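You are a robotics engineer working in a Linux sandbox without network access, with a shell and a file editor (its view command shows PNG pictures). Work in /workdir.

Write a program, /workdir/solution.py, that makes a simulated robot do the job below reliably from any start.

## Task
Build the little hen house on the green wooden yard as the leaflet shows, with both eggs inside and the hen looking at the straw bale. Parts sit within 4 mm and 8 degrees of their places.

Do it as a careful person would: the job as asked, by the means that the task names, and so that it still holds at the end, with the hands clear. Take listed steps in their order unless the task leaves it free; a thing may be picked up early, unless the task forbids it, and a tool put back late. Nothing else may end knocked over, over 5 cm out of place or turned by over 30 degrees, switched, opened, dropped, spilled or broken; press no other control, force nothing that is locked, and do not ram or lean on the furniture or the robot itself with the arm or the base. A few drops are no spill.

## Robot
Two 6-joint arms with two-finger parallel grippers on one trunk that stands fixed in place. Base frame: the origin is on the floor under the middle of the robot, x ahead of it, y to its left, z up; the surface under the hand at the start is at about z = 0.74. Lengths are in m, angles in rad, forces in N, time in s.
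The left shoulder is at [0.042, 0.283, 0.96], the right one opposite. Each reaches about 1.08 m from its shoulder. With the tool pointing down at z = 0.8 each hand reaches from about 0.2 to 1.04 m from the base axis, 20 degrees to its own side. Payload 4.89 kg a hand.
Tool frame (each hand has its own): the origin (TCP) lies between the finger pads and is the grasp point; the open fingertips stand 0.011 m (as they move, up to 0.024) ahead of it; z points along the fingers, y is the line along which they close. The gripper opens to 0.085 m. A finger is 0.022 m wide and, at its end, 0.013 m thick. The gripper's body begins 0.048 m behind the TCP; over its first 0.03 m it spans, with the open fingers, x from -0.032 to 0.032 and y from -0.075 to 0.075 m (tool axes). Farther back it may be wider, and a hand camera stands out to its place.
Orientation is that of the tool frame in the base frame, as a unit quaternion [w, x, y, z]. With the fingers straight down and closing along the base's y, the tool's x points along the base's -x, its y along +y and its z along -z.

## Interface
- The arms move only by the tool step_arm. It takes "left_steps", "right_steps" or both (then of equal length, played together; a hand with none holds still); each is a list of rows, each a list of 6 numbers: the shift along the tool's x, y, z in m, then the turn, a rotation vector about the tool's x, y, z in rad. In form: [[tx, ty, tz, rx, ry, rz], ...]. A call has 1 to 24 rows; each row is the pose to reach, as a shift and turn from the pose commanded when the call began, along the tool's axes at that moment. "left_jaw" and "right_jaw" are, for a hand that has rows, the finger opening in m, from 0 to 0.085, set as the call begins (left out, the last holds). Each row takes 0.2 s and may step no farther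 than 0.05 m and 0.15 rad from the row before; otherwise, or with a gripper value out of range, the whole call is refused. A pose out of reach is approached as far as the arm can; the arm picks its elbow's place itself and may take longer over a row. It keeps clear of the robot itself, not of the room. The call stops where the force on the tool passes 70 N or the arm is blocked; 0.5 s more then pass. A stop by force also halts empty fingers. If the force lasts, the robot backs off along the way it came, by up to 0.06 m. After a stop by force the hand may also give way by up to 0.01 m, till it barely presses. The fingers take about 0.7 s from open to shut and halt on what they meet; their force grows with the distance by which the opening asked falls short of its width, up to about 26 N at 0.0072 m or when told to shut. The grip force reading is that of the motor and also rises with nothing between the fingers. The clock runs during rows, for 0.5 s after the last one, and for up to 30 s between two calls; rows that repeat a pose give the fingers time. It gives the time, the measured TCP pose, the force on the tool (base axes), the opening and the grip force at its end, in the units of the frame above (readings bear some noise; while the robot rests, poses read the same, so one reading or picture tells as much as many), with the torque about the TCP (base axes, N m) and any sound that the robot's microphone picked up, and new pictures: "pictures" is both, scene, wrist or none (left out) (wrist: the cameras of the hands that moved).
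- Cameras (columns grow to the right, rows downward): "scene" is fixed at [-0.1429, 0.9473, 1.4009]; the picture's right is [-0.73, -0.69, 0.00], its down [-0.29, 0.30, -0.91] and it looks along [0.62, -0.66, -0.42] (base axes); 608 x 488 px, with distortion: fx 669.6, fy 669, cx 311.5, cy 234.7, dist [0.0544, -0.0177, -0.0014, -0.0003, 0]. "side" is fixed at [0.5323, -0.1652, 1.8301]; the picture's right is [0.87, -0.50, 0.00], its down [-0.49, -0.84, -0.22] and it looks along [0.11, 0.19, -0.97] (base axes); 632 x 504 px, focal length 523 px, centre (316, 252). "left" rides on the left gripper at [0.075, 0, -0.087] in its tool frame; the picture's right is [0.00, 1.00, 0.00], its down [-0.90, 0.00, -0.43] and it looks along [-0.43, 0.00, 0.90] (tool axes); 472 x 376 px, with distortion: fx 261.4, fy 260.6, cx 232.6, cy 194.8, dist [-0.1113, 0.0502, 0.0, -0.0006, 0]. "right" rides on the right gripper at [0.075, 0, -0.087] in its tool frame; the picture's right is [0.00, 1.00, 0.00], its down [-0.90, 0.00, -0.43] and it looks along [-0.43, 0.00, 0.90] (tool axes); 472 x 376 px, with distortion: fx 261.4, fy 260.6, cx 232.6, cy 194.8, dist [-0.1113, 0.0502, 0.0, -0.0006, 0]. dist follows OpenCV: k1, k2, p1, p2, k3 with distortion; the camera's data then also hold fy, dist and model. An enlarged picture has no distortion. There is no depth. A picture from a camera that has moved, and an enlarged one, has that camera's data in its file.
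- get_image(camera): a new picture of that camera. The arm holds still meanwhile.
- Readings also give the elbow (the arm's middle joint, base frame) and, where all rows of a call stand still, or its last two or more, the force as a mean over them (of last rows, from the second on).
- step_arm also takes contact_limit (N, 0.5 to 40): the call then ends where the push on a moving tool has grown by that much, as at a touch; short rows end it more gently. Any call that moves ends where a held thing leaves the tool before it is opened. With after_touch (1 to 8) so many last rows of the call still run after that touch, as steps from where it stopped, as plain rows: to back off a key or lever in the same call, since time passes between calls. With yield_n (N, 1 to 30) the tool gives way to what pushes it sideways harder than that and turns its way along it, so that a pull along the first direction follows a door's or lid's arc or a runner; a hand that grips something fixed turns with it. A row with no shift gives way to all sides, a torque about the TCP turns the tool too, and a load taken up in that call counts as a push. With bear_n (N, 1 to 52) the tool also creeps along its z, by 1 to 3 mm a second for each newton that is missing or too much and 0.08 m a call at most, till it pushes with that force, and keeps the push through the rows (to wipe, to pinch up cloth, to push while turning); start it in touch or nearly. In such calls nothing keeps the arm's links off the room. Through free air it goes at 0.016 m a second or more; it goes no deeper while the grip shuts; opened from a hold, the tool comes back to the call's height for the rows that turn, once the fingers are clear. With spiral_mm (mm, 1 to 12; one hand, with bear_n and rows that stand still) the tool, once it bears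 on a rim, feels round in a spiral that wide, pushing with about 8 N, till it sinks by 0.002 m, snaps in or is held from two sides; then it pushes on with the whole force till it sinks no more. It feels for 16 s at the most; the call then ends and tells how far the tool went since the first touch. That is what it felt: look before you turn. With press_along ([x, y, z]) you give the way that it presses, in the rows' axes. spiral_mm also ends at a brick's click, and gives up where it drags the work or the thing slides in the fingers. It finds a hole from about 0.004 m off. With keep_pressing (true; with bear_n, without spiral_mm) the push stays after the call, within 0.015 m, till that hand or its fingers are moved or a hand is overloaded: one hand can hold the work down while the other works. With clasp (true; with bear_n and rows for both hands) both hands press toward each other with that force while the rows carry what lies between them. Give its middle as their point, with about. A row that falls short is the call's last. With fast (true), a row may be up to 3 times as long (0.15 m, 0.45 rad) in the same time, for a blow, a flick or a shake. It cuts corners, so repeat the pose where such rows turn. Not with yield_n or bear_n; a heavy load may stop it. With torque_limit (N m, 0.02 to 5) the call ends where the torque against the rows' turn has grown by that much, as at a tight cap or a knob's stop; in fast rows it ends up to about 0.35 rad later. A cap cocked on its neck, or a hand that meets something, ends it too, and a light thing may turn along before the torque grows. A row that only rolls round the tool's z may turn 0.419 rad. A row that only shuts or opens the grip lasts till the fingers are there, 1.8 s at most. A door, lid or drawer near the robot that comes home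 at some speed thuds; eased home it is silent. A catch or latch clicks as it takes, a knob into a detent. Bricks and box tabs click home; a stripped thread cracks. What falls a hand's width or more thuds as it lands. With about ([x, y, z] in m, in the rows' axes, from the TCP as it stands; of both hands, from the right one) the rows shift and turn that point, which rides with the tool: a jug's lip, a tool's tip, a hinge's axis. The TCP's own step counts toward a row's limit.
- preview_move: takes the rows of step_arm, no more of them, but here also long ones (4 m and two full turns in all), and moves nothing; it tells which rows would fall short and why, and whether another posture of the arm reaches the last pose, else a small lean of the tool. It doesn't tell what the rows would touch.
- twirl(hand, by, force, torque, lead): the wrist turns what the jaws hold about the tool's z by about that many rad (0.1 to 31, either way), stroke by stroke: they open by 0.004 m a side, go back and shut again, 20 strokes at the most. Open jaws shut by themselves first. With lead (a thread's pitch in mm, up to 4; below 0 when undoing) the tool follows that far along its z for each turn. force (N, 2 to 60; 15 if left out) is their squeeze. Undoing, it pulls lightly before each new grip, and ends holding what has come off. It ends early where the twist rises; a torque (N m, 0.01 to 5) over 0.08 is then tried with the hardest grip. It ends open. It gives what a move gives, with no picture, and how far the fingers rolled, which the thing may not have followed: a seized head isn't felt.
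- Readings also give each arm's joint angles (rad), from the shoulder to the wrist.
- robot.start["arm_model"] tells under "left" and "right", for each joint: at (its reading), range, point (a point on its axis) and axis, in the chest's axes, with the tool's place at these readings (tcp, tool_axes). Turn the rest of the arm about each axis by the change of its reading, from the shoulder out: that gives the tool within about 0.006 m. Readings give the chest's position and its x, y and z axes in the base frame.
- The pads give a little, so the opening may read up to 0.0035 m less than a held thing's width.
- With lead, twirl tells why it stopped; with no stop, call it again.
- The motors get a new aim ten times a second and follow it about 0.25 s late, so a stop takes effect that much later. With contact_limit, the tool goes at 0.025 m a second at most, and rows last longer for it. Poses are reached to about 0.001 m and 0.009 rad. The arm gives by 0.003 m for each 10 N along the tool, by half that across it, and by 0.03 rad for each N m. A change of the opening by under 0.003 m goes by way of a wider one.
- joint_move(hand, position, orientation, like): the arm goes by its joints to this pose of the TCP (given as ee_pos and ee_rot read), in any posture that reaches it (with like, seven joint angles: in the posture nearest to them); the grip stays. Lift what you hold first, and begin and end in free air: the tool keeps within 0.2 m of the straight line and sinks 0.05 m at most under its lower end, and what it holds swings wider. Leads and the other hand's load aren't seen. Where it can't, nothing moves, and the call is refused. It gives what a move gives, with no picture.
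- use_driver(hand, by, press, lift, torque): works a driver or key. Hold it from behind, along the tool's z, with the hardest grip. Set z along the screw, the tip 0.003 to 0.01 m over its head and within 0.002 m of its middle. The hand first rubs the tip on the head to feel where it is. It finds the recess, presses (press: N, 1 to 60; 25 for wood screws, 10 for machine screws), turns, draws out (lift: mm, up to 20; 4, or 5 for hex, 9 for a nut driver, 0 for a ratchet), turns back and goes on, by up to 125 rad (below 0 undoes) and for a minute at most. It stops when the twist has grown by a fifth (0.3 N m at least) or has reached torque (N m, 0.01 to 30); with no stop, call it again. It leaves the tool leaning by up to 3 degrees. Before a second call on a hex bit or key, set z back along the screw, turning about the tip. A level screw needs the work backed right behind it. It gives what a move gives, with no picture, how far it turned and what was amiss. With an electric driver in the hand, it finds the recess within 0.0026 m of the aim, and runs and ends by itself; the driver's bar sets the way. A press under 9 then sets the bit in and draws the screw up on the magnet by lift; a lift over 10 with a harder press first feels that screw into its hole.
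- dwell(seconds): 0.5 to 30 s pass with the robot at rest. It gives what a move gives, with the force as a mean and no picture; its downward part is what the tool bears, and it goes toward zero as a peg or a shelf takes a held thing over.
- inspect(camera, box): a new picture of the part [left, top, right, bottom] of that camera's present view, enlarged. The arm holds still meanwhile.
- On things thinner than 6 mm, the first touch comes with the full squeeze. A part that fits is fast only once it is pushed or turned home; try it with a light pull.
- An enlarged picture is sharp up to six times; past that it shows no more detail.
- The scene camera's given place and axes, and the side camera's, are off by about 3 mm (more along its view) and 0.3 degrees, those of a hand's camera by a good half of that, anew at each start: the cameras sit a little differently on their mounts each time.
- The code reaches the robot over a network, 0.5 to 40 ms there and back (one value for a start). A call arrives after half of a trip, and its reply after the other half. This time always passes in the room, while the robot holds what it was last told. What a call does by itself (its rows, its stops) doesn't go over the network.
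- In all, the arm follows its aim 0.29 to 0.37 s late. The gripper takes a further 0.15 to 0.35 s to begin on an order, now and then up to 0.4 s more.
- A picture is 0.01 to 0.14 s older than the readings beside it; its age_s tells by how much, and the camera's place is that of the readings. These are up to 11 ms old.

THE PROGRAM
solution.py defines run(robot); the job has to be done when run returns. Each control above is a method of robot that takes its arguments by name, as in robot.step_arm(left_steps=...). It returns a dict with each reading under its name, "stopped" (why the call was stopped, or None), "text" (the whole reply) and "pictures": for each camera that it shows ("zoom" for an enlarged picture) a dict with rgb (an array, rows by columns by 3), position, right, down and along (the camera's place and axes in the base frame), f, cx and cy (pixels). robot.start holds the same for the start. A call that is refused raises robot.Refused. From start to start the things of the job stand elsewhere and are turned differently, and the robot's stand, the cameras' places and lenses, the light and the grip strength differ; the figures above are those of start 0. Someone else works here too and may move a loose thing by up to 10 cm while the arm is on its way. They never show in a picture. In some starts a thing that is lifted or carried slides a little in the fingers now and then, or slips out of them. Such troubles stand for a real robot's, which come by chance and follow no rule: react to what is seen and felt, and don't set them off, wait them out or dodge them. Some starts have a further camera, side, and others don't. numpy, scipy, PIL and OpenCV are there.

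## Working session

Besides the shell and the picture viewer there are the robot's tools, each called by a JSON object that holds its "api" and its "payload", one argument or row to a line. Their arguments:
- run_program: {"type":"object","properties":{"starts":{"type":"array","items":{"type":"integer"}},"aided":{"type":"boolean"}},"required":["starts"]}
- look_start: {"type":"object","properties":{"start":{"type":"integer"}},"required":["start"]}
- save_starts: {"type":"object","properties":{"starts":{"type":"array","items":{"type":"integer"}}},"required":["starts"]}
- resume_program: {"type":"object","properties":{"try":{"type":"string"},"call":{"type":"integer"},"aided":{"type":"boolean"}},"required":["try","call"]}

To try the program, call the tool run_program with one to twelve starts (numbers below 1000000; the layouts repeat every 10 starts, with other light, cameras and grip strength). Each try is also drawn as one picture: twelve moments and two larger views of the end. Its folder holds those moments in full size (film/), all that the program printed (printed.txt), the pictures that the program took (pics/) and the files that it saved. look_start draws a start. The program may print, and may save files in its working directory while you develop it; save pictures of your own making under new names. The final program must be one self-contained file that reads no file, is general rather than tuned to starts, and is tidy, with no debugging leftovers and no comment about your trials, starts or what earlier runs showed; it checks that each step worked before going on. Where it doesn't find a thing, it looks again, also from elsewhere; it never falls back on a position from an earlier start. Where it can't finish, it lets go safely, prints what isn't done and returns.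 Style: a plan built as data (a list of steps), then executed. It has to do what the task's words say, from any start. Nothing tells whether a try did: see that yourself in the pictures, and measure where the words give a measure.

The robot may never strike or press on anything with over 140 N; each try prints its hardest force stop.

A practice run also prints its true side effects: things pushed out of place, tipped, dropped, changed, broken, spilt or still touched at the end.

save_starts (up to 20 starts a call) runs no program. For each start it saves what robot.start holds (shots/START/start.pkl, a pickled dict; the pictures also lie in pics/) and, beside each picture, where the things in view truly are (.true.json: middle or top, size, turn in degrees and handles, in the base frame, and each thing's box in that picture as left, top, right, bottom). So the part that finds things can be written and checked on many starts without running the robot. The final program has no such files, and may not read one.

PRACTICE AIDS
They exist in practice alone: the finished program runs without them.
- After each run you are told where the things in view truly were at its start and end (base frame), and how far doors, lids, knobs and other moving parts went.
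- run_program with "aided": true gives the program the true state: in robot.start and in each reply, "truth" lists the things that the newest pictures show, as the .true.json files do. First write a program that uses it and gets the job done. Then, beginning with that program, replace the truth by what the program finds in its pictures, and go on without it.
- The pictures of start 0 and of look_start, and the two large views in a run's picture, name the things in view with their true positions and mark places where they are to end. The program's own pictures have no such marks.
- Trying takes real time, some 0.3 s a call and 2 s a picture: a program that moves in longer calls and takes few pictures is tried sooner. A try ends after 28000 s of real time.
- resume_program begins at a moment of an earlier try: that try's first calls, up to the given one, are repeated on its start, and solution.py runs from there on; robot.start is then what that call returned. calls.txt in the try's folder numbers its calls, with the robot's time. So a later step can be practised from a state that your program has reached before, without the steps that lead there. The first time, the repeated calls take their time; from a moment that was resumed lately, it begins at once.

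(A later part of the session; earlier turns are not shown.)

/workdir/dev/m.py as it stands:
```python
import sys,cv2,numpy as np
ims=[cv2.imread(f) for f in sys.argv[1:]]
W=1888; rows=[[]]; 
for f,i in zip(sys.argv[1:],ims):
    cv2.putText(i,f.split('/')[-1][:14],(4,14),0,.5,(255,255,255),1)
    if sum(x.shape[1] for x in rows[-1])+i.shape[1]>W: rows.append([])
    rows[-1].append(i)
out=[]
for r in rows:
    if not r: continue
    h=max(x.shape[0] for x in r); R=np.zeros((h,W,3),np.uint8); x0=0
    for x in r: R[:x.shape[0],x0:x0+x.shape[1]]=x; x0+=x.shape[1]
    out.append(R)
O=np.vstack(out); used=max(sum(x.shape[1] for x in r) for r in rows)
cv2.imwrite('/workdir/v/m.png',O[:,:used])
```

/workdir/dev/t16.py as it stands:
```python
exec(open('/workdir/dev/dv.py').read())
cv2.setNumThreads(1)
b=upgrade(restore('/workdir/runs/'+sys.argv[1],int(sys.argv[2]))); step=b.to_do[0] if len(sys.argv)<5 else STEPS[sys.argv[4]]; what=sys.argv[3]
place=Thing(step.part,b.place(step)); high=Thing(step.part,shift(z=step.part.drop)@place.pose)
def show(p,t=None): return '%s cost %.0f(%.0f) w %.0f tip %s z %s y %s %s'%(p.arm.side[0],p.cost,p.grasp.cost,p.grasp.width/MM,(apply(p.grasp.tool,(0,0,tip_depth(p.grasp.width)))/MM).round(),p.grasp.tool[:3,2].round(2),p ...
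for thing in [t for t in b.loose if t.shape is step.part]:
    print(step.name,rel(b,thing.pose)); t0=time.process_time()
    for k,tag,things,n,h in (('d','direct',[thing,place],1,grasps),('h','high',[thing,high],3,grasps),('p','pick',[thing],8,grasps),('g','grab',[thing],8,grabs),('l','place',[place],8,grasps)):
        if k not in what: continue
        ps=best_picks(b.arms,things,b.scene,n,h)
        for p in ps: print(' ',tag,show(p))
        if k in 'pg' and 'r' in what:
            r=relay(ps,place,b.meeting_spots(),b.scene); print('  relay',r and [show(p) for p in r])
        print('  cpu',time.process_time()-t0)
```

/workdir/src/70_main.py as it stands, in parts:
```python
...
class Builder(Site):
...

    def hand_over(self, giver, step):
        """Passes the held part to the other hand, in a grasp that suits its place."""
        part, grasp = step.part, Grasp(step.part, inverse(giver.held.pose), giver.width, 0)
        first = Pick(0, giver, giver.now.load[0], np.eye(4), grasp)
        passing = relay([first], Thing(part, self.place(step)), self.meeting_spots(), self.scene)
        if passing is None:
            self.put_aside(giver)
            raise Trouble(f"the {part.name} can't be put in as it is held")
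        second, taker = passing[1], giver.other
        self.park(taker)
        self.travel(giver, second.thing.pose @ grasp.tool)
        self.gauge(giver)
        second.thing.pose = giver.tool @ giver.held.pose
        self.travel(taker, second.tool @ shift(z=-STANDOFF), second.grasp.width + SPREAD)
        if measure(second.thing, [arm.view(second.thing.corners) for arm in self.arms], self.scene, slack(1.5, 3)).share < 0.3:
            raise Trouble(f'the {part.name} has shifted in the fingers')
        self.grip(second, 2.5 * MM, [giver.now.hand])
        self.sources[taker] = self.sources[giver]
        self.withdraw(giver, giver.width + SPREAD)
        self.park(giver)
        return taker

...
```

{"api": "run_program", "payload": {
  "starts": [80,81,82,83,84,85,86,87]
}}

```text
start 80: the program ran to its end; ended at 2308 s after 910 calls; force stops 0; side effects: none; picture: runs/018_start80/film.png
truly, at the start (base frame, m): grooved post middle [0.61, 0.202, 0.805], turned -90.0 degrees; grooved post middle [0.685, 0.202, 0.805], turned -90.0 degrees; grooved post middle [0.76, 0.202, 0.805], turned -90.0 degrees; grooved post middle [0.835, 0.202, 0.805], turned -90.0 degrees; plain wall middle [0.808, -0.235, 0.791], turned 0.0 degrees; window wall middle [0.808, -0.279, 0.791], turned 0.0 degrees; doorway wall middle [0.808, -0.323, 0.791], turned 0.0 degrees; window wall middle [0.808, -0.367, 0.791], turned 0.0 degrees; ceiling frame middle [0.669, 0.388, 0.753], turned 20.0 degrees; roof gable middle [0.808, -0.145, 0.786], turned 0.0 degrees; roof gable middle [0.808, -0.189, 0.786], turned 0.0 degrees; hen house roof middle [0.849, 0.422, 0.786], turned 92.0 degrees; weather vane middle [0.584, -0.122, 0.756], turned -77.0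 degrees; nesting block middle [0.874, -0.067, 0.758], turned 94.0 degrees; wooden egg middle [0.68, -0.265, 0.776], turned -90.0 degrees; wooden egg middle [0.608, -0.265, 0.776], turned -90.0 degrees
truly, at the end (base frame, m): grooved post middle [0.675, -0.035, 0.809], turned -90.0 degrees; grooved post middle [0.675, 0.085, 0.809], turned -90.0 degrees; grooved post middle [0.775, 0.085, 0.809], turned -91.0 degrees; grooved post middle [0.775, -0.035, 0.809], turned -90.0 degrees; plain wall middle [0.775, 0.025, 0.813], turned 90.0 degrees; window wall middle [0.725, 0.086, 0.813], turned 0.0 degrees; doorway wall middle [0.676, 0.026, 0.813], turned 90.0 degrees; window wall middle [0.725, -0.034, 0.813], turned 0.0 degrees; ceiling frame middle [0.725, 0.025, 0.859], turned -90.0 degrees; roof gable middle [0.775, 0.026, 0.884], turned 90.0 degrees; roof gable middle [0.676, 0.024, 0.884], turned 90.0 degrees; hen house roof middle [0.725, 0.025, 0.896], turned 91.0 degrees; weather vane middle [0.726, 0.025, 0.95], turned -89.0 degrees; nesting block middle [0.725, 0.025, 0.778], turned 90.0 degrees; wooden egg middle [0.725, 0.009, 0.797], turned -140.0 degrees; wooden egg middle [0.725, 0.041, 0.797], turned -89.0 degrees
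nest: the nest isn't where it was
DEV DROP egg
left egg: the egg slipped out of the fingers
DEV DROP gable
back gable: the gable slipped out of the fingers
DEV DROP hen
hen: the hen slipped out of the fingers
weather vane: the weather vane was hemmed in
All parts have been put in.

start 81: the program ran to its end; ended at 2127 s after 923 calls; force stops 0; side effects: none; picture: runs/018_start81/film.png
truly, at the start (base frame, m): grooved post middle [0.66, 0.252, 0.805], turned -90.0 degrees; grooved post middle [0.735, 0.252, 0.805], turned -90.0 degrees; grooved post middle [0.81, 0.252, 0.805], turned -90.0 degrees; grooved post middle [0.885, 0.252, 0.805], turned -90.0 degrees; plain wall middle [0.858, -0.185, 0.791], turned 0.0 degrees; window wall middle [0.858, -0.229, 0.791], turned 0.0 degrees; doorway wall middle [0.858, -0.273, 0.791], turned 0.0 degrees; window wall middle [0.858, -0.317, 0.791], turned 0.0 degrees; ceiling frame middle [0.684, 0.44, 0.753], turned -27.0 degrees; roof gable middle [0.858, -0.095, 0.786], turned 0.0 degrees; roof gable middle [0.858, -0.139, 0.786], turned 0.0 degrees; hen house roof middle [0.925, 0.434, 0.786], turned -93.0 degrees; weather vane middle [0.603, -0.202, 0.765], turned -147.0 degrees; nesting block middle [0.787, -0.394, 0.75], turned 22.0 degrees; wooden egg middle [0.73, -0.215, 0.776], turned -90.0 degrees; wooden egg middle [0.658, -0.215, 0.776], turned -90.0 degrees
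truly, at the end (base frame, m): grooved post middle [0.725, 0.015, 0.809], turned -90.0 degrees; grooved post middle [0.725, 0.135, 0.809], turned -90.0 degrees; grooved post middle [0.825, 0.135, 0.809], turned -90.0 degrees; grooved post middle [0.825, 0.015, 0.809], turned -90.0 degrees; plain wall middle [0.825, 0.075, 0.813], turned 90.0 degrees; window wall middle [0.776, 0.136, 0.813], turned 0.0 degrees; doorway wall middle [0.726, 0.074, 0.813], turned 90.0 degrees; window wall middle [0.776, 0.015, 0.813], turned 0.0 degrees; ceiling frame middle [0.775, 0.075, 0.859], turned -90.0 degrees; roof gable middle [0.824, 0.075, 0.884], turned 90.0 degrees; roof gable middle [0.725, 0.075, 0.884], turned 90.0 degrees; hen house roof middle [0.775, 0.075, 0.896], turned -90.0 degrees; weather vane middle [0.774, 0.075, 0.95], turned -90.0 degrees; nesting block middle [0.775, 0.075, 0.778], turned 89.0 degrees; wooden egg middle [0.775, 0.091, 0.797], turned -92.0 degrees; wooden egg middle [0.774, 0.058, 0.797], turned -74.0 degrees
DEV DROP egg
right egg: the egg slipped out of the fingers
DEV DROP gable
front gable: the gable slipped out of the fingers
DEV DROP hen
hen: the hen slipped out of the fingers
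All parts have been put in.

start 82: the program ran to its end; ended at 3375 s after 1244 calls; force stops 0; side effects: none; picture: runs/018_start82/film.png
truly, at the start (base frame, m): grooved post middle [0.56, 0.302, 0.805], turned -90.0 degrees; grooved post middle [0.635, 0.302, 0.805], turned -90.0 degrees; grooved post middle [0.71, 0.302, 0.805], turned -90.0 degrees; grooved post middle [0.785, 0.302, 0.805], turned -90.0 degrees; plain wall middle [0.758, -0.135, 0.791], turned 0.0 degrees; window wall middle [0.758, -0.179, 0.791], turned 0.0 degrees; doorway wall middle [0.758, -0.223, 0.791], turned 0.0 degrees; window wall middle [0.758, -0.267, 0.791], turned 0.0 degrees; ceiling frame middle [0.572, 0.497, 0.753], turned 65.0 degrees; roof gable middle [0.758, -0.045, 0.786], turned 0.0 degrees; roof gable middle [0.758, -0.089, 0.786], turned 0.0 degrees; hen house roof middle [0.795, 0.533, 0.786], turned 14.0 degrees; weather vane middle [0.664, -0.214, 0.77], turned -92.0 degrees; nesting block middle [0.849, 0.058, 0.758], turned -140.0 degrees; wooden egg middle [0.63, -0.165, 0.776], turned -90.0 degrees; wooden egg middle [0.558, -0.165, 0.776], turned -90.0 degrees
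truly, at the end (base frame, m): grooved post middle [0.625, 0.065, 0.809], turned -90.0 degrees; grooved post middle [0.625, 0.185, 0.809], turned -90.0 degrees; grooved post middle [0.725, 0.185, 0.809], turned -90.0 degrees; grooved post middle [0.725, 0.065, 0.809], turned -90.0 degrees; plain wall middle [0.725, 0.126, 0.813], turned 90.0 degrees; window wall middle [0.675, 0.185, 0.813], turned 0.0 degrees; doorway wall middle [0.626, 0.126, 0.813], turned 90.0 degrees; window wall middle [0.676, 0.065, 0.813], turned 0.0 degrees; ceiling frame middle [0.674, 0.125, 0.859], turned 90.0 degrees; roof gable middle [0.724, 0.125, 0.884], turned -90.0 degrees; roof gable middle [0.624, 0.125, 0.884], turned -90.0 degrees; hen house roof middle [0.674, 0.125, 0.896], turned 90.0 degrees; weather vane middle [0.674, 0.125, 0.95], turned -90.0 degrees; nesting block middle [0.675, 0.125, 0.778], turned -90.0 degrees; wooden egg middle [0.645, -0.034, 0.759], turned -97.0 degrees; wooden egg middle [0.675, 0.141, 0.797], turned -93.0 degrees
DEV DROP egg
left egg: the egg slipped out of the fingers
right egg: the egg was hemmed in
right egg: the egg was hemmed in
right egg: the egg was hemmed in
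right egg: the left hand has no free way
right egg: the egg can't be put in as it is held
right egg: the egg was hemmed in
DEV SKIP right egg
DEV DROP plain wall
back wall: the plain wall slipped out of the fingers
DEV DROP gable
front gable: the gable slipped out of the fingers
weather vane: the weather vane isn't to be seen
weather vane: the weather vane was hemmed in
All parts have been put in.
No longer to be seen: right egg.

start 83: the program ran to its end; ended at 3103 s after 1176 calls; force stops 0; side effects: none; picture: runs/018_start83/film.png
truly, at the start (base frame, m): grooved post middle [0.51, 0.302, 0.805], turned -90.0 degrees; grooved post middle [0.585, 0.302, 0.805], turned -90.0 degrees; grooved post middle [0.66, 0.302, 0.805], turned -90.0 degrees; grooved post middle [0.735, 0.302, 0.805], turned -90.0 degrees; plain wall middle [0.708, -0.135, 0.791], turned 0.0 degrees; window wall middle [0.708, -0.179, 0.791], turned 0.0 degrees; doorway wall middle [0.708, -0.223, 0.791], turned 0.0 degrees; window wall middle [0.708, -0.267, 0.791], turned 0.0 degrees; ceiling frame middle [0.538, 0.507, 0.753], turned 8.0 degrees; roof gable middle [0.708, -0.045, 0.786], turned 0.0 degrees; roof gable middle [0.708, -0.089, 0.786], turned 0.0 degrees; hen house roof middle [0.769, 0.485, 0.786], turned 56.0 degrees; weather vane middle [0.807, -0.261, 0.751], turned -133.0 degrees; nesting block middle [0.509, -0.344, 0.75], turned -160.0 degrees; wooden egg middle [0.58, -0.165, 0.776], turned -90.0 degrees; wooden egg middle [0.508, -0.165, 0.776], turned -90.0 degrees
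truly, at the end (base frame, m): grooved post middle [0.575, 0.185, 0.809], turned -91.0 degrees; grooved post middle [0.675, 0.065, 0.809], turned -90.0 degrees; grooved post middle [0.675, 0.185, 0.809], turned -90.0 degrees; grooved post middle [0.575, 0.065, 0.809], turned 90.0 degrees; plain wall middle [0.675, 0.124, 0.813], turned 90.0 degrees; window wall middle [0.625, 0.185, 0.813], turned 0.0 degrees; doorway wall middle [0.575, 0.124, 0.813], turned 90.0 degrees; window wall middle [0.625, 0.065, 0.813], turned 0.0 degrees; ceiling frame middle [0.625, 0.124, 0.859], turned -90.0 degrees; roof gable middle [0.675, 0.124, 0.884], turned -90.0 degrees; roof gable middle [0.575, 0.124, 0.884], turned -90.0 degrees; hen house roof middle [0.625, 0.124, 0.896], turned 90.0 degrees; weather vane middle [0.625, 0.124, 0.95], turned -90.0 degrees; nesting block middle [0.625, 0.125, 0.778], turned -90.0 degrees; wooden egg middle [0.625, 0.141, 0.797], turned -91.0 degrees; wooden egg middle [0.625, 0.109, 0.797], turned -70.0 degrees
DEV DROP egg
right egg: the egg slipped out of the fingers
DEV DROP post
back right post: the post slipped out of the fingers
back wall: the left hand has no free way
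ceiling frame: the ceiling frame slipped out of the fingers
ceiling frame: the fingers missed the ceiling frame
ceiling frame: the ceiling frame slipped out of the fingers
ceiling frame: the ceiling frame slipped out of the fingers
DEV DROP gable
front gable: the gable slipped out of the fingers
weather vane: the weather vane slipped out of the fingers
weather vane: the weather vane slipped out of the fingers
weather vane: the weather vane has shifted far in the fingers
All parts have been put in.

start 84: the program ran to its end; ended at 3317 s after 1212 calls; force stops 0; side effects: none; picture: runs/018_start84/film.png
truly, at the start (base frame, m): grooved post middle [0.61, 0.202, 0.805], turned -90.0 degrees; grooved post middle [0.685, 0.202, 0.805], turned -90.0 degrees; grooved post middle [0.76, 0.202, 0.805], turned -90.0 degrees; grooved post middle [0.835, 0.202, 0.805], turned -90.0 degrees; plain wall middle [0.808, -0.234, 0.791], turned 0.0 degrees; window wall middle [0.808, -0.278, 0.791], turned 0.0 degrees; doorway wall middle [0.808, -0.322, 0.791], turned 0.0 degrees; window wall middle [0.808, -0.366, 0.791], turned 0.0 degrees; ceiling frame middle [0.667, 0.339, 0.753], turned -95.0 degrees; roof gable middle [0.808, -0.145, 0.786], turned 0.0 degrees; roof gable middle [0.808, -0.189, 0.786], turned 0.0 degrees; hen house roof middle [0.841, 0.404, 0.786], turned 96.0 degrees; weather vane middle [0.908, -0.365, 0.751], turned -151.0 degrees; nesting block middle [0.676, -0.151, 0.758], turned 134.0 degrees; wooden egg middle [0.68, -0.265, 0.776], turned -90.0 degrees; wooden egg middle [0.608, -0.265, 0.776], turned -90.0 degrees
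truly, at the end (base frame, m): grooved post middle [0.675, -0.035, 0.809], turned -90.0 degrees; grooved post middle [0.675, 0.085, 0.809], turned -90.0 degrees; grooved post middle [0.775, 0.085, 0.809], turned -90.0 degrees; grooved post middle [0.775, -0.035, 0.809], turned -90.0 degrees; plain wall middle [0.775, 0.025, 0.813], turned 90.0 degrees; window wall middle [0.724, 0.085, 0.813], turned 0.0 degrees; doorway wall middle [0.675, 0.025, 0.813], turned 90.0 degrees; window wall middle [0.725, -0.034, 0.813], turned -180.0 degrees; ceiling frame middle [0.724, 0.024, 0.859], turned -90.0 degrees; roof gable middle [0.774, 0.024, 0.884], turned 90.0 degrees; roof gable middle [0.674, 0.024, 0.884], turned 90.0 degrees; hen house roof middle [0.724, 0.024, 0.896], turned 90.0 degrees; weather vane middle [0.649, -0.18, 0.756], turned -90.0 degrees; nesting block middle [0.725, 0.026, 0.778], turned 90.0 degrees; wooden egg middle [0.725, 0.042, 0.797], turned -92.0 degrees; wooden egg middle [0.725, 0.009, 0.797], turned -14.0 degrees
nest: the fingers missed the nest
DEV DROP egg
right egg: the egg slipped out of the fingers
DEV DROP window wall
right wall: the window wall slipped out of the fingers
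right wall: the window wall slipped out of the fingers
DEV DROP gable
back gable: the gable slipped out of the fingers
weather vane: the fingers missed the weather vane
weather vane: the fingers missed the weather vane
weather vane: the fingers missed the weather vane
weather vane: the fingers missed the weather vane
weather vane: the fingers missed the weather vane
weather vane: the weather vane was hemmed in
DEV SKIP weather vane
All parts have been put in.
No longer to be seen: weather vane.

start 85: the program ran to its end; ended at 2852 s after 1120 calls; force stops 0; side effects: none; picture: runs/018_start85/film.png
truly, at the start (base frame, m): grooved post middle [0.71, 0.152, 0.805], turned -90.0 degrees; grooved post middle [0.785, 0.152, 0.805], turned -90.0 degrees; grooved post middle [0.86, 0.152, 0.805], turned -90.0 degrees; grooved post middle [0.935, 0.152, 0.805], turned -90.0 degrees; plain wall middle [0.908, -0.285, 0.791], turned 0.0 degrees; window wall middle [0.908, -0.329, 0.791], turned 0.0 degrees; doorway wall middle [0.908, -0.373, 0.791], turned 0.0 degrees; window wall middle [0.908, -0.417, 0.791], turned 0.0 degrees; ceiling frame middle [0.73, 0.344, 0.753], turned 75.0 degrees; roof gable middle [0.908, -0.195, 0.786], turned 0.0 degrees; roof gable middle [0.908, -0.239, 0.786], turned 0.0 degrees; hen house roof middle [0.958, 0.312, 0.786], turned -169.0 degrees; weather vane middle [0.816, -0.451, 0.749], turned 128.0 degrees; nesting block middle [0.78, -0.22, 0.758], turned -90.0 degrees; wooden egg middle [0.78, -0.315, 0.776], turned -90.0 degrees; wooden egg middle [0.708, -0.315, 0.776], turned -90.0 degrees
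truly, at the end (base frame, m): grooved post middle [0.775, -0.085, 0.809], turned -90.0 degrees; grooved post middle [0.775, 0.035, 0.809], turned -89.0 degrees; grooved post middle [0.875, 0.035, 0.809], turned -90.0 degrees; grooved post middle [0.875, -0.085, 0.809], turned -91.0 degrees; plain wall middle [0.875, -0.026, 0.813], turned 90.0 degrees; window wall middle [0.825, 0.035, 0.813], turned 0.0 degrees; doorway wall middle [0.775, -0.025, 0.813], turned 90.0 degrees; window wall middle [0.824, -0.084, 0.813], turned 0.0 degrees; ceiling frame middle [0.825, -0.025, 0.859], turned 90.0 degrees; roof gable middle [0.874, -0.025, 0.884], turned 90.0 degrees; roof gable middle [0.774, -0.024, 0.884], turned 90.0 degrees; hen house roof middle [0.824, -0.025, 0.896], turned -90.0 degrees; weather vane middle [0.823, -0.024, 0.95], turned -90.0 degrees; nesting block middle [0.825, -0.025, 0.778], turned -90.0 degrees; wooden egg middle [0.826, -0.041, 0.797], turned -4.0 degrees; wooden egg middle [0.826, -0.009, 0.797], turned -90.0 degrees
DEV DROP egg
left egg: the egg slipped out of the fingers
right egg: the egg has shifted far in the fingers
front right post: the front right post didn't go in
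front right post: the post slipped out of the fingers
DEV DROP gable
back gable: the gable slipped out of the fingers
straw bale: the straw bale slipped out of the fingers
DEV DROP hen
hen: the hen slipped out of the fingers
hen: the hen was hemmed in
weather vane: the weather vane was hemmed in
All parts have been put in.

start 86: the program ran to its end; ended at 2268 s after 980 calls; force stops 0; side effects: none; picture: runs/018_start86/film.png
truly, at the start (base frame, m): grooved post middle [0.56, 0.252, 0.805], turned -90.0 degrees; grooved post middle [0.635, 0.252, 0.805], turned -90.0 degrees; grooved post middle [0.71, 0.252, 0.805], turned -90.0 degrees; grooved post middle [0.785, 0.252, 0.805], turned -90.0 degrees; plain wall middle [0.758, -0.185, 0.791], turned 0.0 degrees; window wall middle [0.758, -0.229, 0.791], turned 0.0 degrees; doorway wall middle [0.758, -0.273, 0.791], turned 0.0 degrees; window wall middle [0.758, -0.317, 0.791], turned 0.0 degrees; ceiling frame middle [0.593, 0.431, 0.753], turned -73.0 degrees; roof gable middle [0.758, -0.095, 0.786], turned 0.0 degrees; roof gable middle [0.758, -0.139, 0.786], turned 0.0 degrees; hen house roof middle [0.804, 0.441, 0.786], turned 16.0 degrees; weather vane middle [0.598, -0.156, 0.756], turned -68.0 degrees; nesting block middle [0.858, 0.007, 0.757], turned 59.0 degrees; wooden egg middle [0.63, -0.215, 0.776], turned -90.0 degrees; wooden egg middle [0.558, -0.215, 0.776], turned -90.0 degrees
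truly, at the end (base frame, m): grooved post middle [0.625, 0.015, 0.809], turned -90.0 degrees; grooved post middle [0.624, 0.135, 0.809], turned -90.0 degrees; grooved post middle [0.725, 0.135, 0.809], turned -90.0 degrees; grooved post middle [0.725, 0.015, 0.809], turned -90.0 degrees; plain wall middle [0.725, 0.075, 0.813], turned 90.0 degrees; window wall middle [0.675, 0.135, 0.813], turned 0.0 degrees; doorway wall middle [0.624, 0.075, 0.813], turned 90.0 degrees; window wall middle [0.675, 0.015, 0.813], turned 0.0 degrees; ceiling frame middle [0.675, 0.074, 0.859], turned -90.0 degrees; roof gable middle [0.724, 0.074, 0.884], turned 90.0 degrees; roof gable middle [0.625, 0.075, 0.884], turned 90.0 degrees; hen house roof middle [0.674, 0.074, 0.896], turned 89.0 degrees; weather vane middle [0.675, 0.074, 0.95], turned -90.0 degrees; nesting block middle [0.675, 0.075, 0.778], turned 90.0 degrees; wooden egg middle [0.675, 0.092, 0.797], turned -89.0 degrees; wooden egg middle [0.674, 0.059, 0.797], turned -97.0 degrees
DEV DROP egg
right egg: the egg slipped out of the fingers
ceiling frame: the place for the ceiling frame has moved
DEV DROP gable
front gable: the gable slipped out of the fingers
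DEV DROP hen
hen: the hen slipped out of the fingers
All parts have been put in.

start 87: the program ran to its end; ended at 2317 s after 1001 calls; force stops 0; side effects: none; picture: runs/018_start87/film.png
truly, at the start (base frame, m): grooved post middle [0.71, 0.102, 0.805], turned -90.0 degrees; grooved post middle [0.785, 0.102, 0.805], turned -90.0 degrees; grooved post middle [0.86, 0.102, 0.805], turned -90.0 degrees; grooved post middle [0.935, 0.102, 0.805], turned -90.0 degrees; plain wall middle [0.908, -0.334, 0.791], turned 0.0 degrees; window wall middle [0.908, -0.378, 0.791], turned 0.0 degrees; doorway wall middle [0.908, -0.422, 0.791], turned 0.0 degrees; window wall middle [0.908, -0.466, 0.791], turned 0.0 degrees; ceiling frame middle [0.746, 0.289, 0.753], turned 92.0 degrees; roof gable middle [0.908, -0.245, 0.786], turned 0.0 degrees; roof gable middle [0.908, -0.289, 0.786], turned 0.0 degrees; hen house roof middle [0.953, 0.313, 0.786], turned 65.0 degrees; weather vane middle [0.748, -0.304, 0.756], turned -75.0 degrees; nesting block middle [0.778, -0.545, 0.75], turned -95.0 degrees; wooden egg middle [0.78, -0.365, 0.776], turned -90.0 degrees; wooden egg middle [0.708, -0.365, 0.776], turned -90.0 degrees
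truly, at the end (base frame, m): grooved post middle [0.775, -0.135, 0.809], turned -90.0 degrees; grooved post middle [0.775, -0.015, 0.809], turned -91.0 degrees; grooved post middle [0.875, -0.014, 0.809], turned -90.0 degrees; grooved post middle [0.875, -0.135, 0.809], turned 0.0 degrees; plain wall middle [0.875, -0.074, 0.813], turned 90.0 degrees; window wall middle [0.825, -0.015, 0.813], turned 1.0 degrees; doorway wall middle [0.775, -0.075, 0.813], turned 90.0 degrees; window wall middle [0.824, -0.135, 0.813], turned 0.0 degrees; ceiling frame middle [0.825, -0.074, 0.859], turned 90.0 degrees; roof gable middle [0.875, -0.074, 0.884], turned 90.0 degrees; roof gable middle [0.775, -0.075, 0.884], turned 90.0 degrees; hen house roof middle [0.826, -0.074, 0.896], turned 90.0 degrees; weather vane middle [0.826, -0.074, 0.95], turned -89.0 degrees; nesting block middle [0.825, -0.075, 0.778], turned -90.0 degrees; wooden egg middle [0.824, -0.059, 0.797], turned -85.0 degrees; wooden egg middle [0.825, -0.092, 0.797], turned -90.0 degrees
DEV DROP egg
left egg: the egg slipped out of the fingers
DEV DROP plain wall
back wall: the plain wall slipped out of the fingers
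right wall: the fingers missed the window wall
right wall: the fingers missed the window wall
right wall: the fingers missed the window wall
DEV DROP gable
front gable: the gable slipped out of the fingers
All parts have been put in.
```

```bash
cd /workdir; grep -n "== weather vane" -A200 runs/018_start84/log.txt | grep -v "like\| fit \[\|measure \(egg\|nest\|window\|plain\|door\|ceil\|YARD\|roof\|straw\|gable\|hen\)\|follow_yard\|recover\|review\|find_lost\|find " | sed 's/  */ /g' | cut -c1-190 | head -60
```

```text
527:2286/ 545 build ======== weather vane call 925
528-2286/ 586 pick_up right cost 110(82) w 13 tip [ 5. 3. 19.] lean 0>-151 cam -180
529-2330/ 586 measure weather vane share 0.78 w 106 moved [ 0.42 -0.01 -0.66] [ 0.38 -0.2 -0.11] [ 184.2 -395.9 -25.5] tilt 68.1 yaw -150.4 ov/148_weather_vane
530-2335/ 586 reach r off aim [-0.36 -0.53 0.51]
531-2337/ 586 move r {} tool [ 179. -382.3 15.6] tilt 179.6 yaw -179.4 F [1.5, -0.2, 0.8] w 0.0 the held thing left the tool; the commanded pose is now the measured one
532-2342/ 586 TROUBLE the fingers missed the weather vane
533-2342/ 586 TROUBLE the fingers missed the weather vane
540-2401/ 601 rated [('weat', 229, 0.57), ('weat', -146, 0.02), ('weat', -161, 0.02)] [ 186.5 -386. -25.3] tilt 70.1 yaw -150.6 ov/150_r_weather_vane
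541-2401/ 602 rated [('weat', 200, 0.54)] [ 186.5 -386. -25.3] tilt 70.0 yaw -150.5 ov/151_r_weather_vane
542-2423/ 606 rated [('weat', 315, 0.76)] [ 186.6 -385.9 -25. ] tilt 70.2 yaw -150.7 ov/152_r_weather_vane
543-2423/ 606 rated [('weat', 317, 0.76), ('weat', 315, 0.76)] [ 186.6 -385.9 -25. ] tilt 70.2 yaw -150.7 ov/153_r_weather_vane
549:2449/ 611 build ======== weather vane call 970
550-2449/ 646 pick_up right cost 120(88) w 17 tip [-3. 6. -5.] lean 0>170 cam 152
551-2492/ 646 measure weather vane share 0.81 w 123 moved [ 0.08 -0.16 -0.72] [-0.11 0.01 0.04] [ 186.7 -386. -25.7] tilt 70.3 yaw -150.7 ov/157_weather_vane
552-2496/ 646 reach r off aim [-0.97 -0.48 -0.28]
553-2504/ 646 TROUBLE the fingers missed the weather vane
554-2504/ 646 TROUBLE the fingers missed the weather vane
561-2561/ 660 rated [('weat', 170, 0.51), ('weat', -97, 0.07), ('weat', -108, 0.03), ('weat', -118, 0.02), ('weat', -149, 0.02)] [ 186.2 -385.6 -25.1] tilt 69.6 yaw -148.7 ov/159_r_weather_v
562-2561/ 661 rated [('weat', 178, 0.53)] [ 186.2 -385.6 -25.2] tilt 69.6 yaw -148.7 ov/160_r_weather_vane
563-2582/ 665 rated [('weat', 313, 0.76)] [ 186.3 -385.7 -25. ] tilt 69.8 yaw -148.5 ov/161_r_weather_vane
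564-2582/ 666 rated [('weat', 314, 0.76), ('weat', 313, 0.76)] [ 186.3 -385.7 -25. ] tilt 69.8 yaw -148.6 ov/162_r_weather_vane
570:2610/ 671 build ======== weather vane call 1014
571-2610/ 710 pick_up right cost 115(86) w 13 tip [ 5. 2. 19.] lean 0>174 cam -176
572-2652/ 711 measure weather vane share 0.79 w 113 moved [ 0.18 0.13 -0.58] [-0.08 -0.05 0.13] [ 186.5 -385.6 -25.6] tilt 69.9 yaw -148.5 ov/166_weather_vane
573-2657/ 711 reach r off aim [ 0.3 -0.77 -0.71]
574-2661/ 711 move r {} tool [ 180.4 -371.8 15. ] tilt 179.8 yaw -175.9 F [1.0, 0.4, 2.1] w 0.0 the held thing left the tool; the commanded pose is now the measured one
575-2665/ 711 TROUBLE the fingers missed the weather vane
576-2665/ 711 TROUBLE the fingers missed the weather vane
583-2726/ 726 rated [('weat', 172, 0.52), ('weat', -81, 0.02), ('weat', -85, 0.02), ('weat', -111, 0.04)] [ 187.3 -375.8 -25.2] tilt 70.0 yaw -145.8 ov/168_r_weather_vane
584-2726/ 726 rated [('weat', 155, 0.5)] [ 187.3 -375.9 -25.2] tilt 70.1 yaw -145.9 ov/169_r_weather_vane
585-2748/ 731 rated [('weat', 323, 0.77)] [ 187.5 -375.8 -24.9] tilt 70.5 yaw -145.8 ov/170_r_weather_vane
586-2748/ 731 rated [('weat', 324, 0.77), ('weat', 324, 0.77)] [ 187.5 -375.8 -24.9] tilt 70.5 yaw -145.8 ov/171_r_weather_vane
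592:2775/ 736 build ======== weather vane call 1059
593-2775/ 775 pick_up right cost 123(93) w 17 tip [-3. 6. -5.] lean 0>176 cam 158
594-2818/ 775 measure weather vane share 0.80 w 121 moved [ 0.09 0.09 -0.59] [-0.08 -0.01 -0.01] [ 187.6 -375.7 -25.5] tilt 70.5 yaw -145.9 ov/175_weather_vane
595-2823/ 775 reach r off aim [ 0.39 0.55 -0.48]
596-2831/ 775 TROUBLE the fingers missed the weather vane
597-2831/ 775 TROUBLE the fingers missed the weather vane
604-2888/ 790 rated [('weat', 169, 0.52), ('weat', -99, 0.02), ('weat', -104, 0.01), ('weat', -105, 0.03), ('weat', -118, 0.01)] [ 187.4 -375.6 -25.2] tilt 70.4 yaw -143.1 ov/177_r_weather_v
605-2888/ 791 rated [('weat', 181, 0.53)] [ 187.4 -375.6 -25.2] tilt 70.5 yaw -143.1 ov/178_r_weather_vane
606-2910/ 795 rated [('weat', 327, 0.77)] [ 187.5 -375.5 -24.8] tilt 70.3 yaw -142.7 ov/179_r_weather_vane
607-2910/ 796 rated [('weat', 328, 0.77), ('weat', 328, 0.77)] [ 187.5 -375.5 -24.8] tilt 70.3 yaw -142.7 ov/180_r_weather_vane
613:2938/ 800 build ======== weather vane call 1104
614-2938/ 839 pick_up right cost 119(86) w 17 tip [-3. 6. -5.] lean 0>-147 cam -19
615-2982/ 839 measure weather vane share 0.72 w 114 moved [ 0.02 -0.35 -0.11] [-0.15 0.05 -0.01] [ 187.5 -375.8 -24.9] tilt 70.4 yaw -142.8 ov/184_weather_vane
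616-2987/ 839 reach r off aim [ 1.09 -1. -0.62]
617-2996/ 840 TROUBLE the fingers missed the weather vane
618-2996/ 840 TROUBLE the fingers missed the weather vane
625-3055/ 853 rated [('weat', 162, 0.5)] [ 187.1 -376.6 -25. ] tilt 69.4 yaw -141.3 ov/186_r_weather_vane
626-3055/ 853 rated [('weat', 161, 0.5)] [ 187.2 -376.5 -25. ] tilt 69.4 yaw -141.2 ov/187_r_weather_vane
627-3076/ 858 rated [('weat', 315, 0.76)] [ 187.2 -376.6 -24.9] tilt 69.6 yaw -141.2 ov/188_r_weather_vane
628-3076/ 859 rated [('weat', 317, 0.76), ('weat', 315, 0.76)] [ 187.2 -376.6 -24.9] tilt 69.6 yaw -141.2 ov/189_r_weather_vane
634:3104/ 863 build ======== weather vane call 1151
635-3104/ 907 pick_up right cost 131(85) w 17 tip [-2. 4. -7.] lean 0>101 cam 146
636-3147/ 908 measure weather vane share 0.82 w 126 moved [ 0.37 -0.08 -0.71] [-0.14 -0.04 0.01] [ 187.6 -376.7 -25.6] tilt 69.7 yaw -141.3 ov/193_weather_vane
637-3150/ 908 reach r off aim [ 0.98 0.85 -0.79]
638-3163/ 908 move r {'contact_limit': 20} tip [ 187.5 -376.4 5.1] tilt 69.7 yaw -141.4 F [0.0, 0.0, 1.3] w 17.2 
639-3163/ 908 pick_up -> width 17.2
640-3163/ 908 put_aside 
641-3172/ 909 move r {'contact_limit': 15} tip [ -65.3 -200.5 13.5] tilt 69.8 yaw -77.5 F [-0.7, 0.7, 0.4] w 17.2 
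```

```bash
cd /workdir && python3 dev/m.py runs/018_start84/ov/152_r_weather_vane.jpg runs/018_start84/ov/157_weather_vane.jpg; python3 dev/t16.py 018_start84 925 pg
```

```text
weather vane [ 183.8 -395.9  -24.8] tilt 68.4 yaw -150.5
  cpu 3.7423728279999997
  grab r cost 110(82) w 13 tip [ 5.  3. 19.] z [-0.52 -0.77 -0.37] y [-0.41 -0.15  0.9 ] lean  0>-151 cam -180
  grab r cost 120(85) w 17 tip [-1.  5. -6.] z [-0.52 -0.77 -0.37] y [-0.82  0.34  0.46] lean  0> 102 cam  135
  grab r cost 123(85) w 17 tip [-1.  5. -6.] z [-0.52 -0.77 -0.37] y [ 0.82 -0.34 -0.46] lean  0> 102 cam  -45
  grab r cost 126(95) w 13 tip [-27.   0.  23.] z [-0.52 -0.77 -0.37] y [-0.21 -0.3   0.93] lean  0>-151 cam -165
  grab r cost 130(95) w 13 tip [-27.   0.  23.] z [-0.52 -0.77 -0.37] y [ 0.21  0.3  -0.93] lean  0>-151 cam   15
  grab r cost 133(105) w 17 tip [-8.  8. -6.] z [-0.52 -0.77 -0.37] y [-0.59  0.02  0.81] lean  0> 136 cam  165
  grab r cost 135(99) w 56 tip [-13.  -3.   5.] z [-0.52 -0.77 -0.37] y [-0.41 -0.15  0.9 ] lean  0>-151 cam -180
  grab r cost 144(107) w 56 tip [-18.   3.   1.] z [-0.52 -0.77 -0.37] y [-0.59  0.02  0.81] lean  0> 136 cam  165
  cpu 11.351120696999999
```

View /workdir/v/m.png

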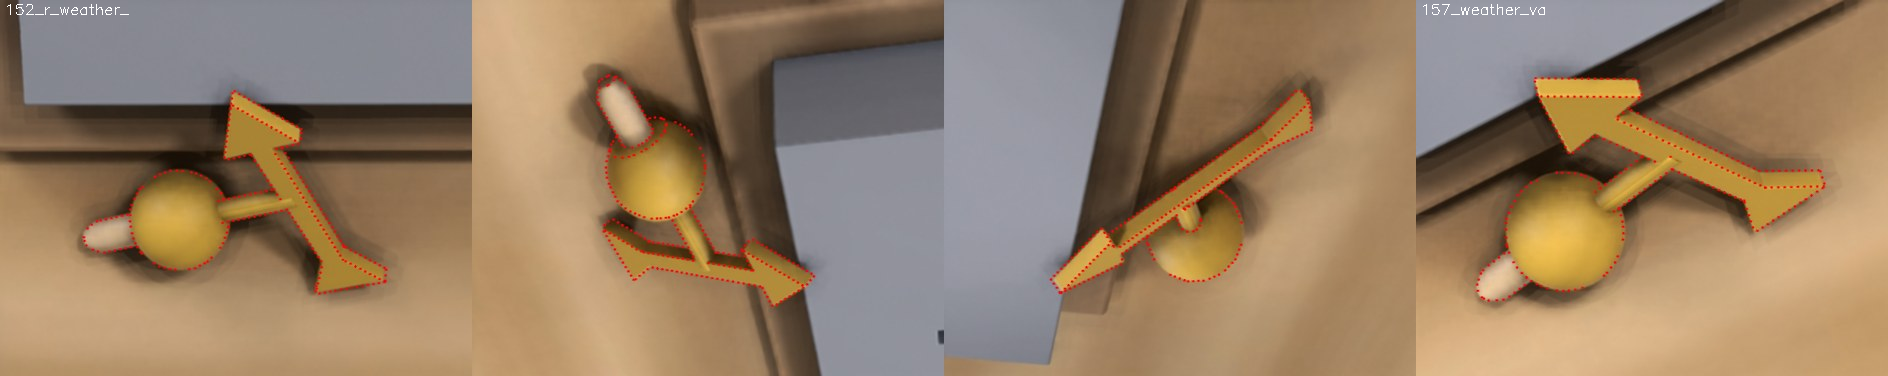

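```bash
cd /workdir && for d in $(ls -d runs/01[678]_start* | awk '{print substr($0,length($0),1), $0}' | sort | cut -d' ' -f2); do echo "${d#runs/}: $(grep "== weather vane" -A300 $d/log.txt | grep "pick_up [lr]\|TROUBLE\|hand_over\|insert ->\|DEV" | uniq -f2 | sed 's/^ *[0-9]*\/ *[0-9]* *//; s/pick_up //; s/TROUBLE the //; s/weather vane //; s/ cam .*//; s/  */ /g; s/insert -> //; s/ cost [0-9]*//; s/fingers missed.*/MISS/; s/slipped.*/SLIP/; s/was hemmed in/ASIDE/; s/hand_over /HO/; s/right/r/; s/left/l/; s/>[-0-9]*//' | uniq | tr '\n' ';' | cut -c1-330)"; done
```

```text
017_start70: r(59) w 27 tip [ 3. -1. -4.] lean 0;SLIP;r(79) w 18 tip [ 0. -2. 0.] lean 5;isn't where it was;r(74) w 18 tip [ 0. -2. 1.] lean 16;HO;True;
018_start80: r(66) w 18 tip [ 4. -0. 5.] lean 0;ASIDE;r(79) w 18 tip [-0. -2. -5.] lean 15;HO;True;
016_start51: l(36) w 3 tip [-0. 0. 11.] lean 0;True;
017_start71: l(36) w 3 tip [-0. 0. 11.] lean 0;DEV DROP [-170.3 -275. 76.7] tilt 0.6 yaw -147.6;SLIP;r(78) w 18 tip [ 3. 1. -5.] lean 6;HO;True;
018_start81: l(36) w 3 tip [-0. 0. 11.] lean 0;True;
016_start52: r(39) w 3 tip [-0. 0. 14.] lean 31;True;
017_start72: r(39) w 3 tip [-0. 0. 14.] lean 31;True;
018_start82: isn't to be seen;r(52) w 13 tip [14. -6. 22.] lean 0;ASIDE;r(73) w 18 tip [-0. -6. 1.] lean 0;HO;True;
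016_start53: r(48) w 18 tip [-4. 4. -6.] lean 0;ASIDE;r(73) w 18 tip [ 0. -3. 1.] lean 5;HO;True;
017_start73: r(48) w 18 tip [-4. 4. -6.] lean 0;ASIDE;r(76) w 18 tip [-0. -2. 0.] lean 0;HO;True;
018_start83: r(71) w 18 tip [-4. 4. -6.] lean 0;SLIP;r(73) w 18 tip [-0. -4. 1.] lean 0;HO;SLIP;r(75) w 18 tip [ 0. -4. 1.] lean 1;HO;has shifted far in the fingers;HO;True;
016_start64: r(61) w 13 tip [ 5. 3. 19.] lean 0;MISS;r(79) w 18 tip [-1. -2. -5.] lean 3;HO;True;
017_start74: r(66) w 13 tip [-27. 0. 23.] lean 0;ASIDE;r(73) w 18 tip [-0. -4. 1.] lean 0;HO;True;
018_start84: r(82) w 13 tip [ 5. 3. 19.] lean 0;MISS;r(88) w 17 tip [-3. 6. -5.] lean 0;MISS;r(86) w 13 tip [ 5. 2. 19.] lean 0;MISS;r(93) w 17 tip [-3. 6. -5.] lean 0;MISS;r(86) w 17 tip [-3. 6. -5.] lean 0;MISS;r(85) w 17 tip [-2. 4. -7.] lean 0;ASIDE;DEV SKIP weather vane;
016_start55: r(54) w 6 tip [ -2. -1. -26.] lean 0;ASIDE;TROUBLE no hand can get at the ceiling frame;
017_start75: r(43) w 56 tip [-10. -3. 7.] lean 0;ASIDE;r(74) w 18 tip [-0. -2. 0.] lean 0;SLIP;r(76) w 18 tip [-0. -6. 1.] lean 0;HO;True;
018_start85: r(70) w 56 tip [-19. -0. 2.] lean 0;ASIDE;r(74) w 18 tip [-0. -4. 1.] lean 0;HO;True;
016_start66: r(72) w 18 tip [ 0. -2. 0.] lean 5;HO;True;
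017_start76: r(72) w 18 tip [ 0. -2. 0.] lean 5;HO;DEV DROP [ -72.3 -229.7 87.7] tilt 104.8 yaw -68.3;SLIP;r(73) w 18 tip [-0. -2. 0.] lean 0;HO;True;
018_start86: r(72) w 18 tip [ 0. -2. 0.] lean 5;HO;True;
016_start57: r(72) w 18 tip [ 0. -2. 0.] lean 5;HO;True;
017_start77: r(72) w 18 tip [ 0. -2. 0.] lean 5;HO;True;
018_start87: r(72) w 18 tip [ 0. -2. 0.] lean 5;HO;True;
017_start78: r(73) w 18 tip [ 1. -6. 1.] lean 9;HO;True;
016_start59: r(36) w 3 tip [-0. 0. 11.] lean 0;True;
017_start79: r(36) w 3 tip [-0. 0. 11.] lean 0;True;
```

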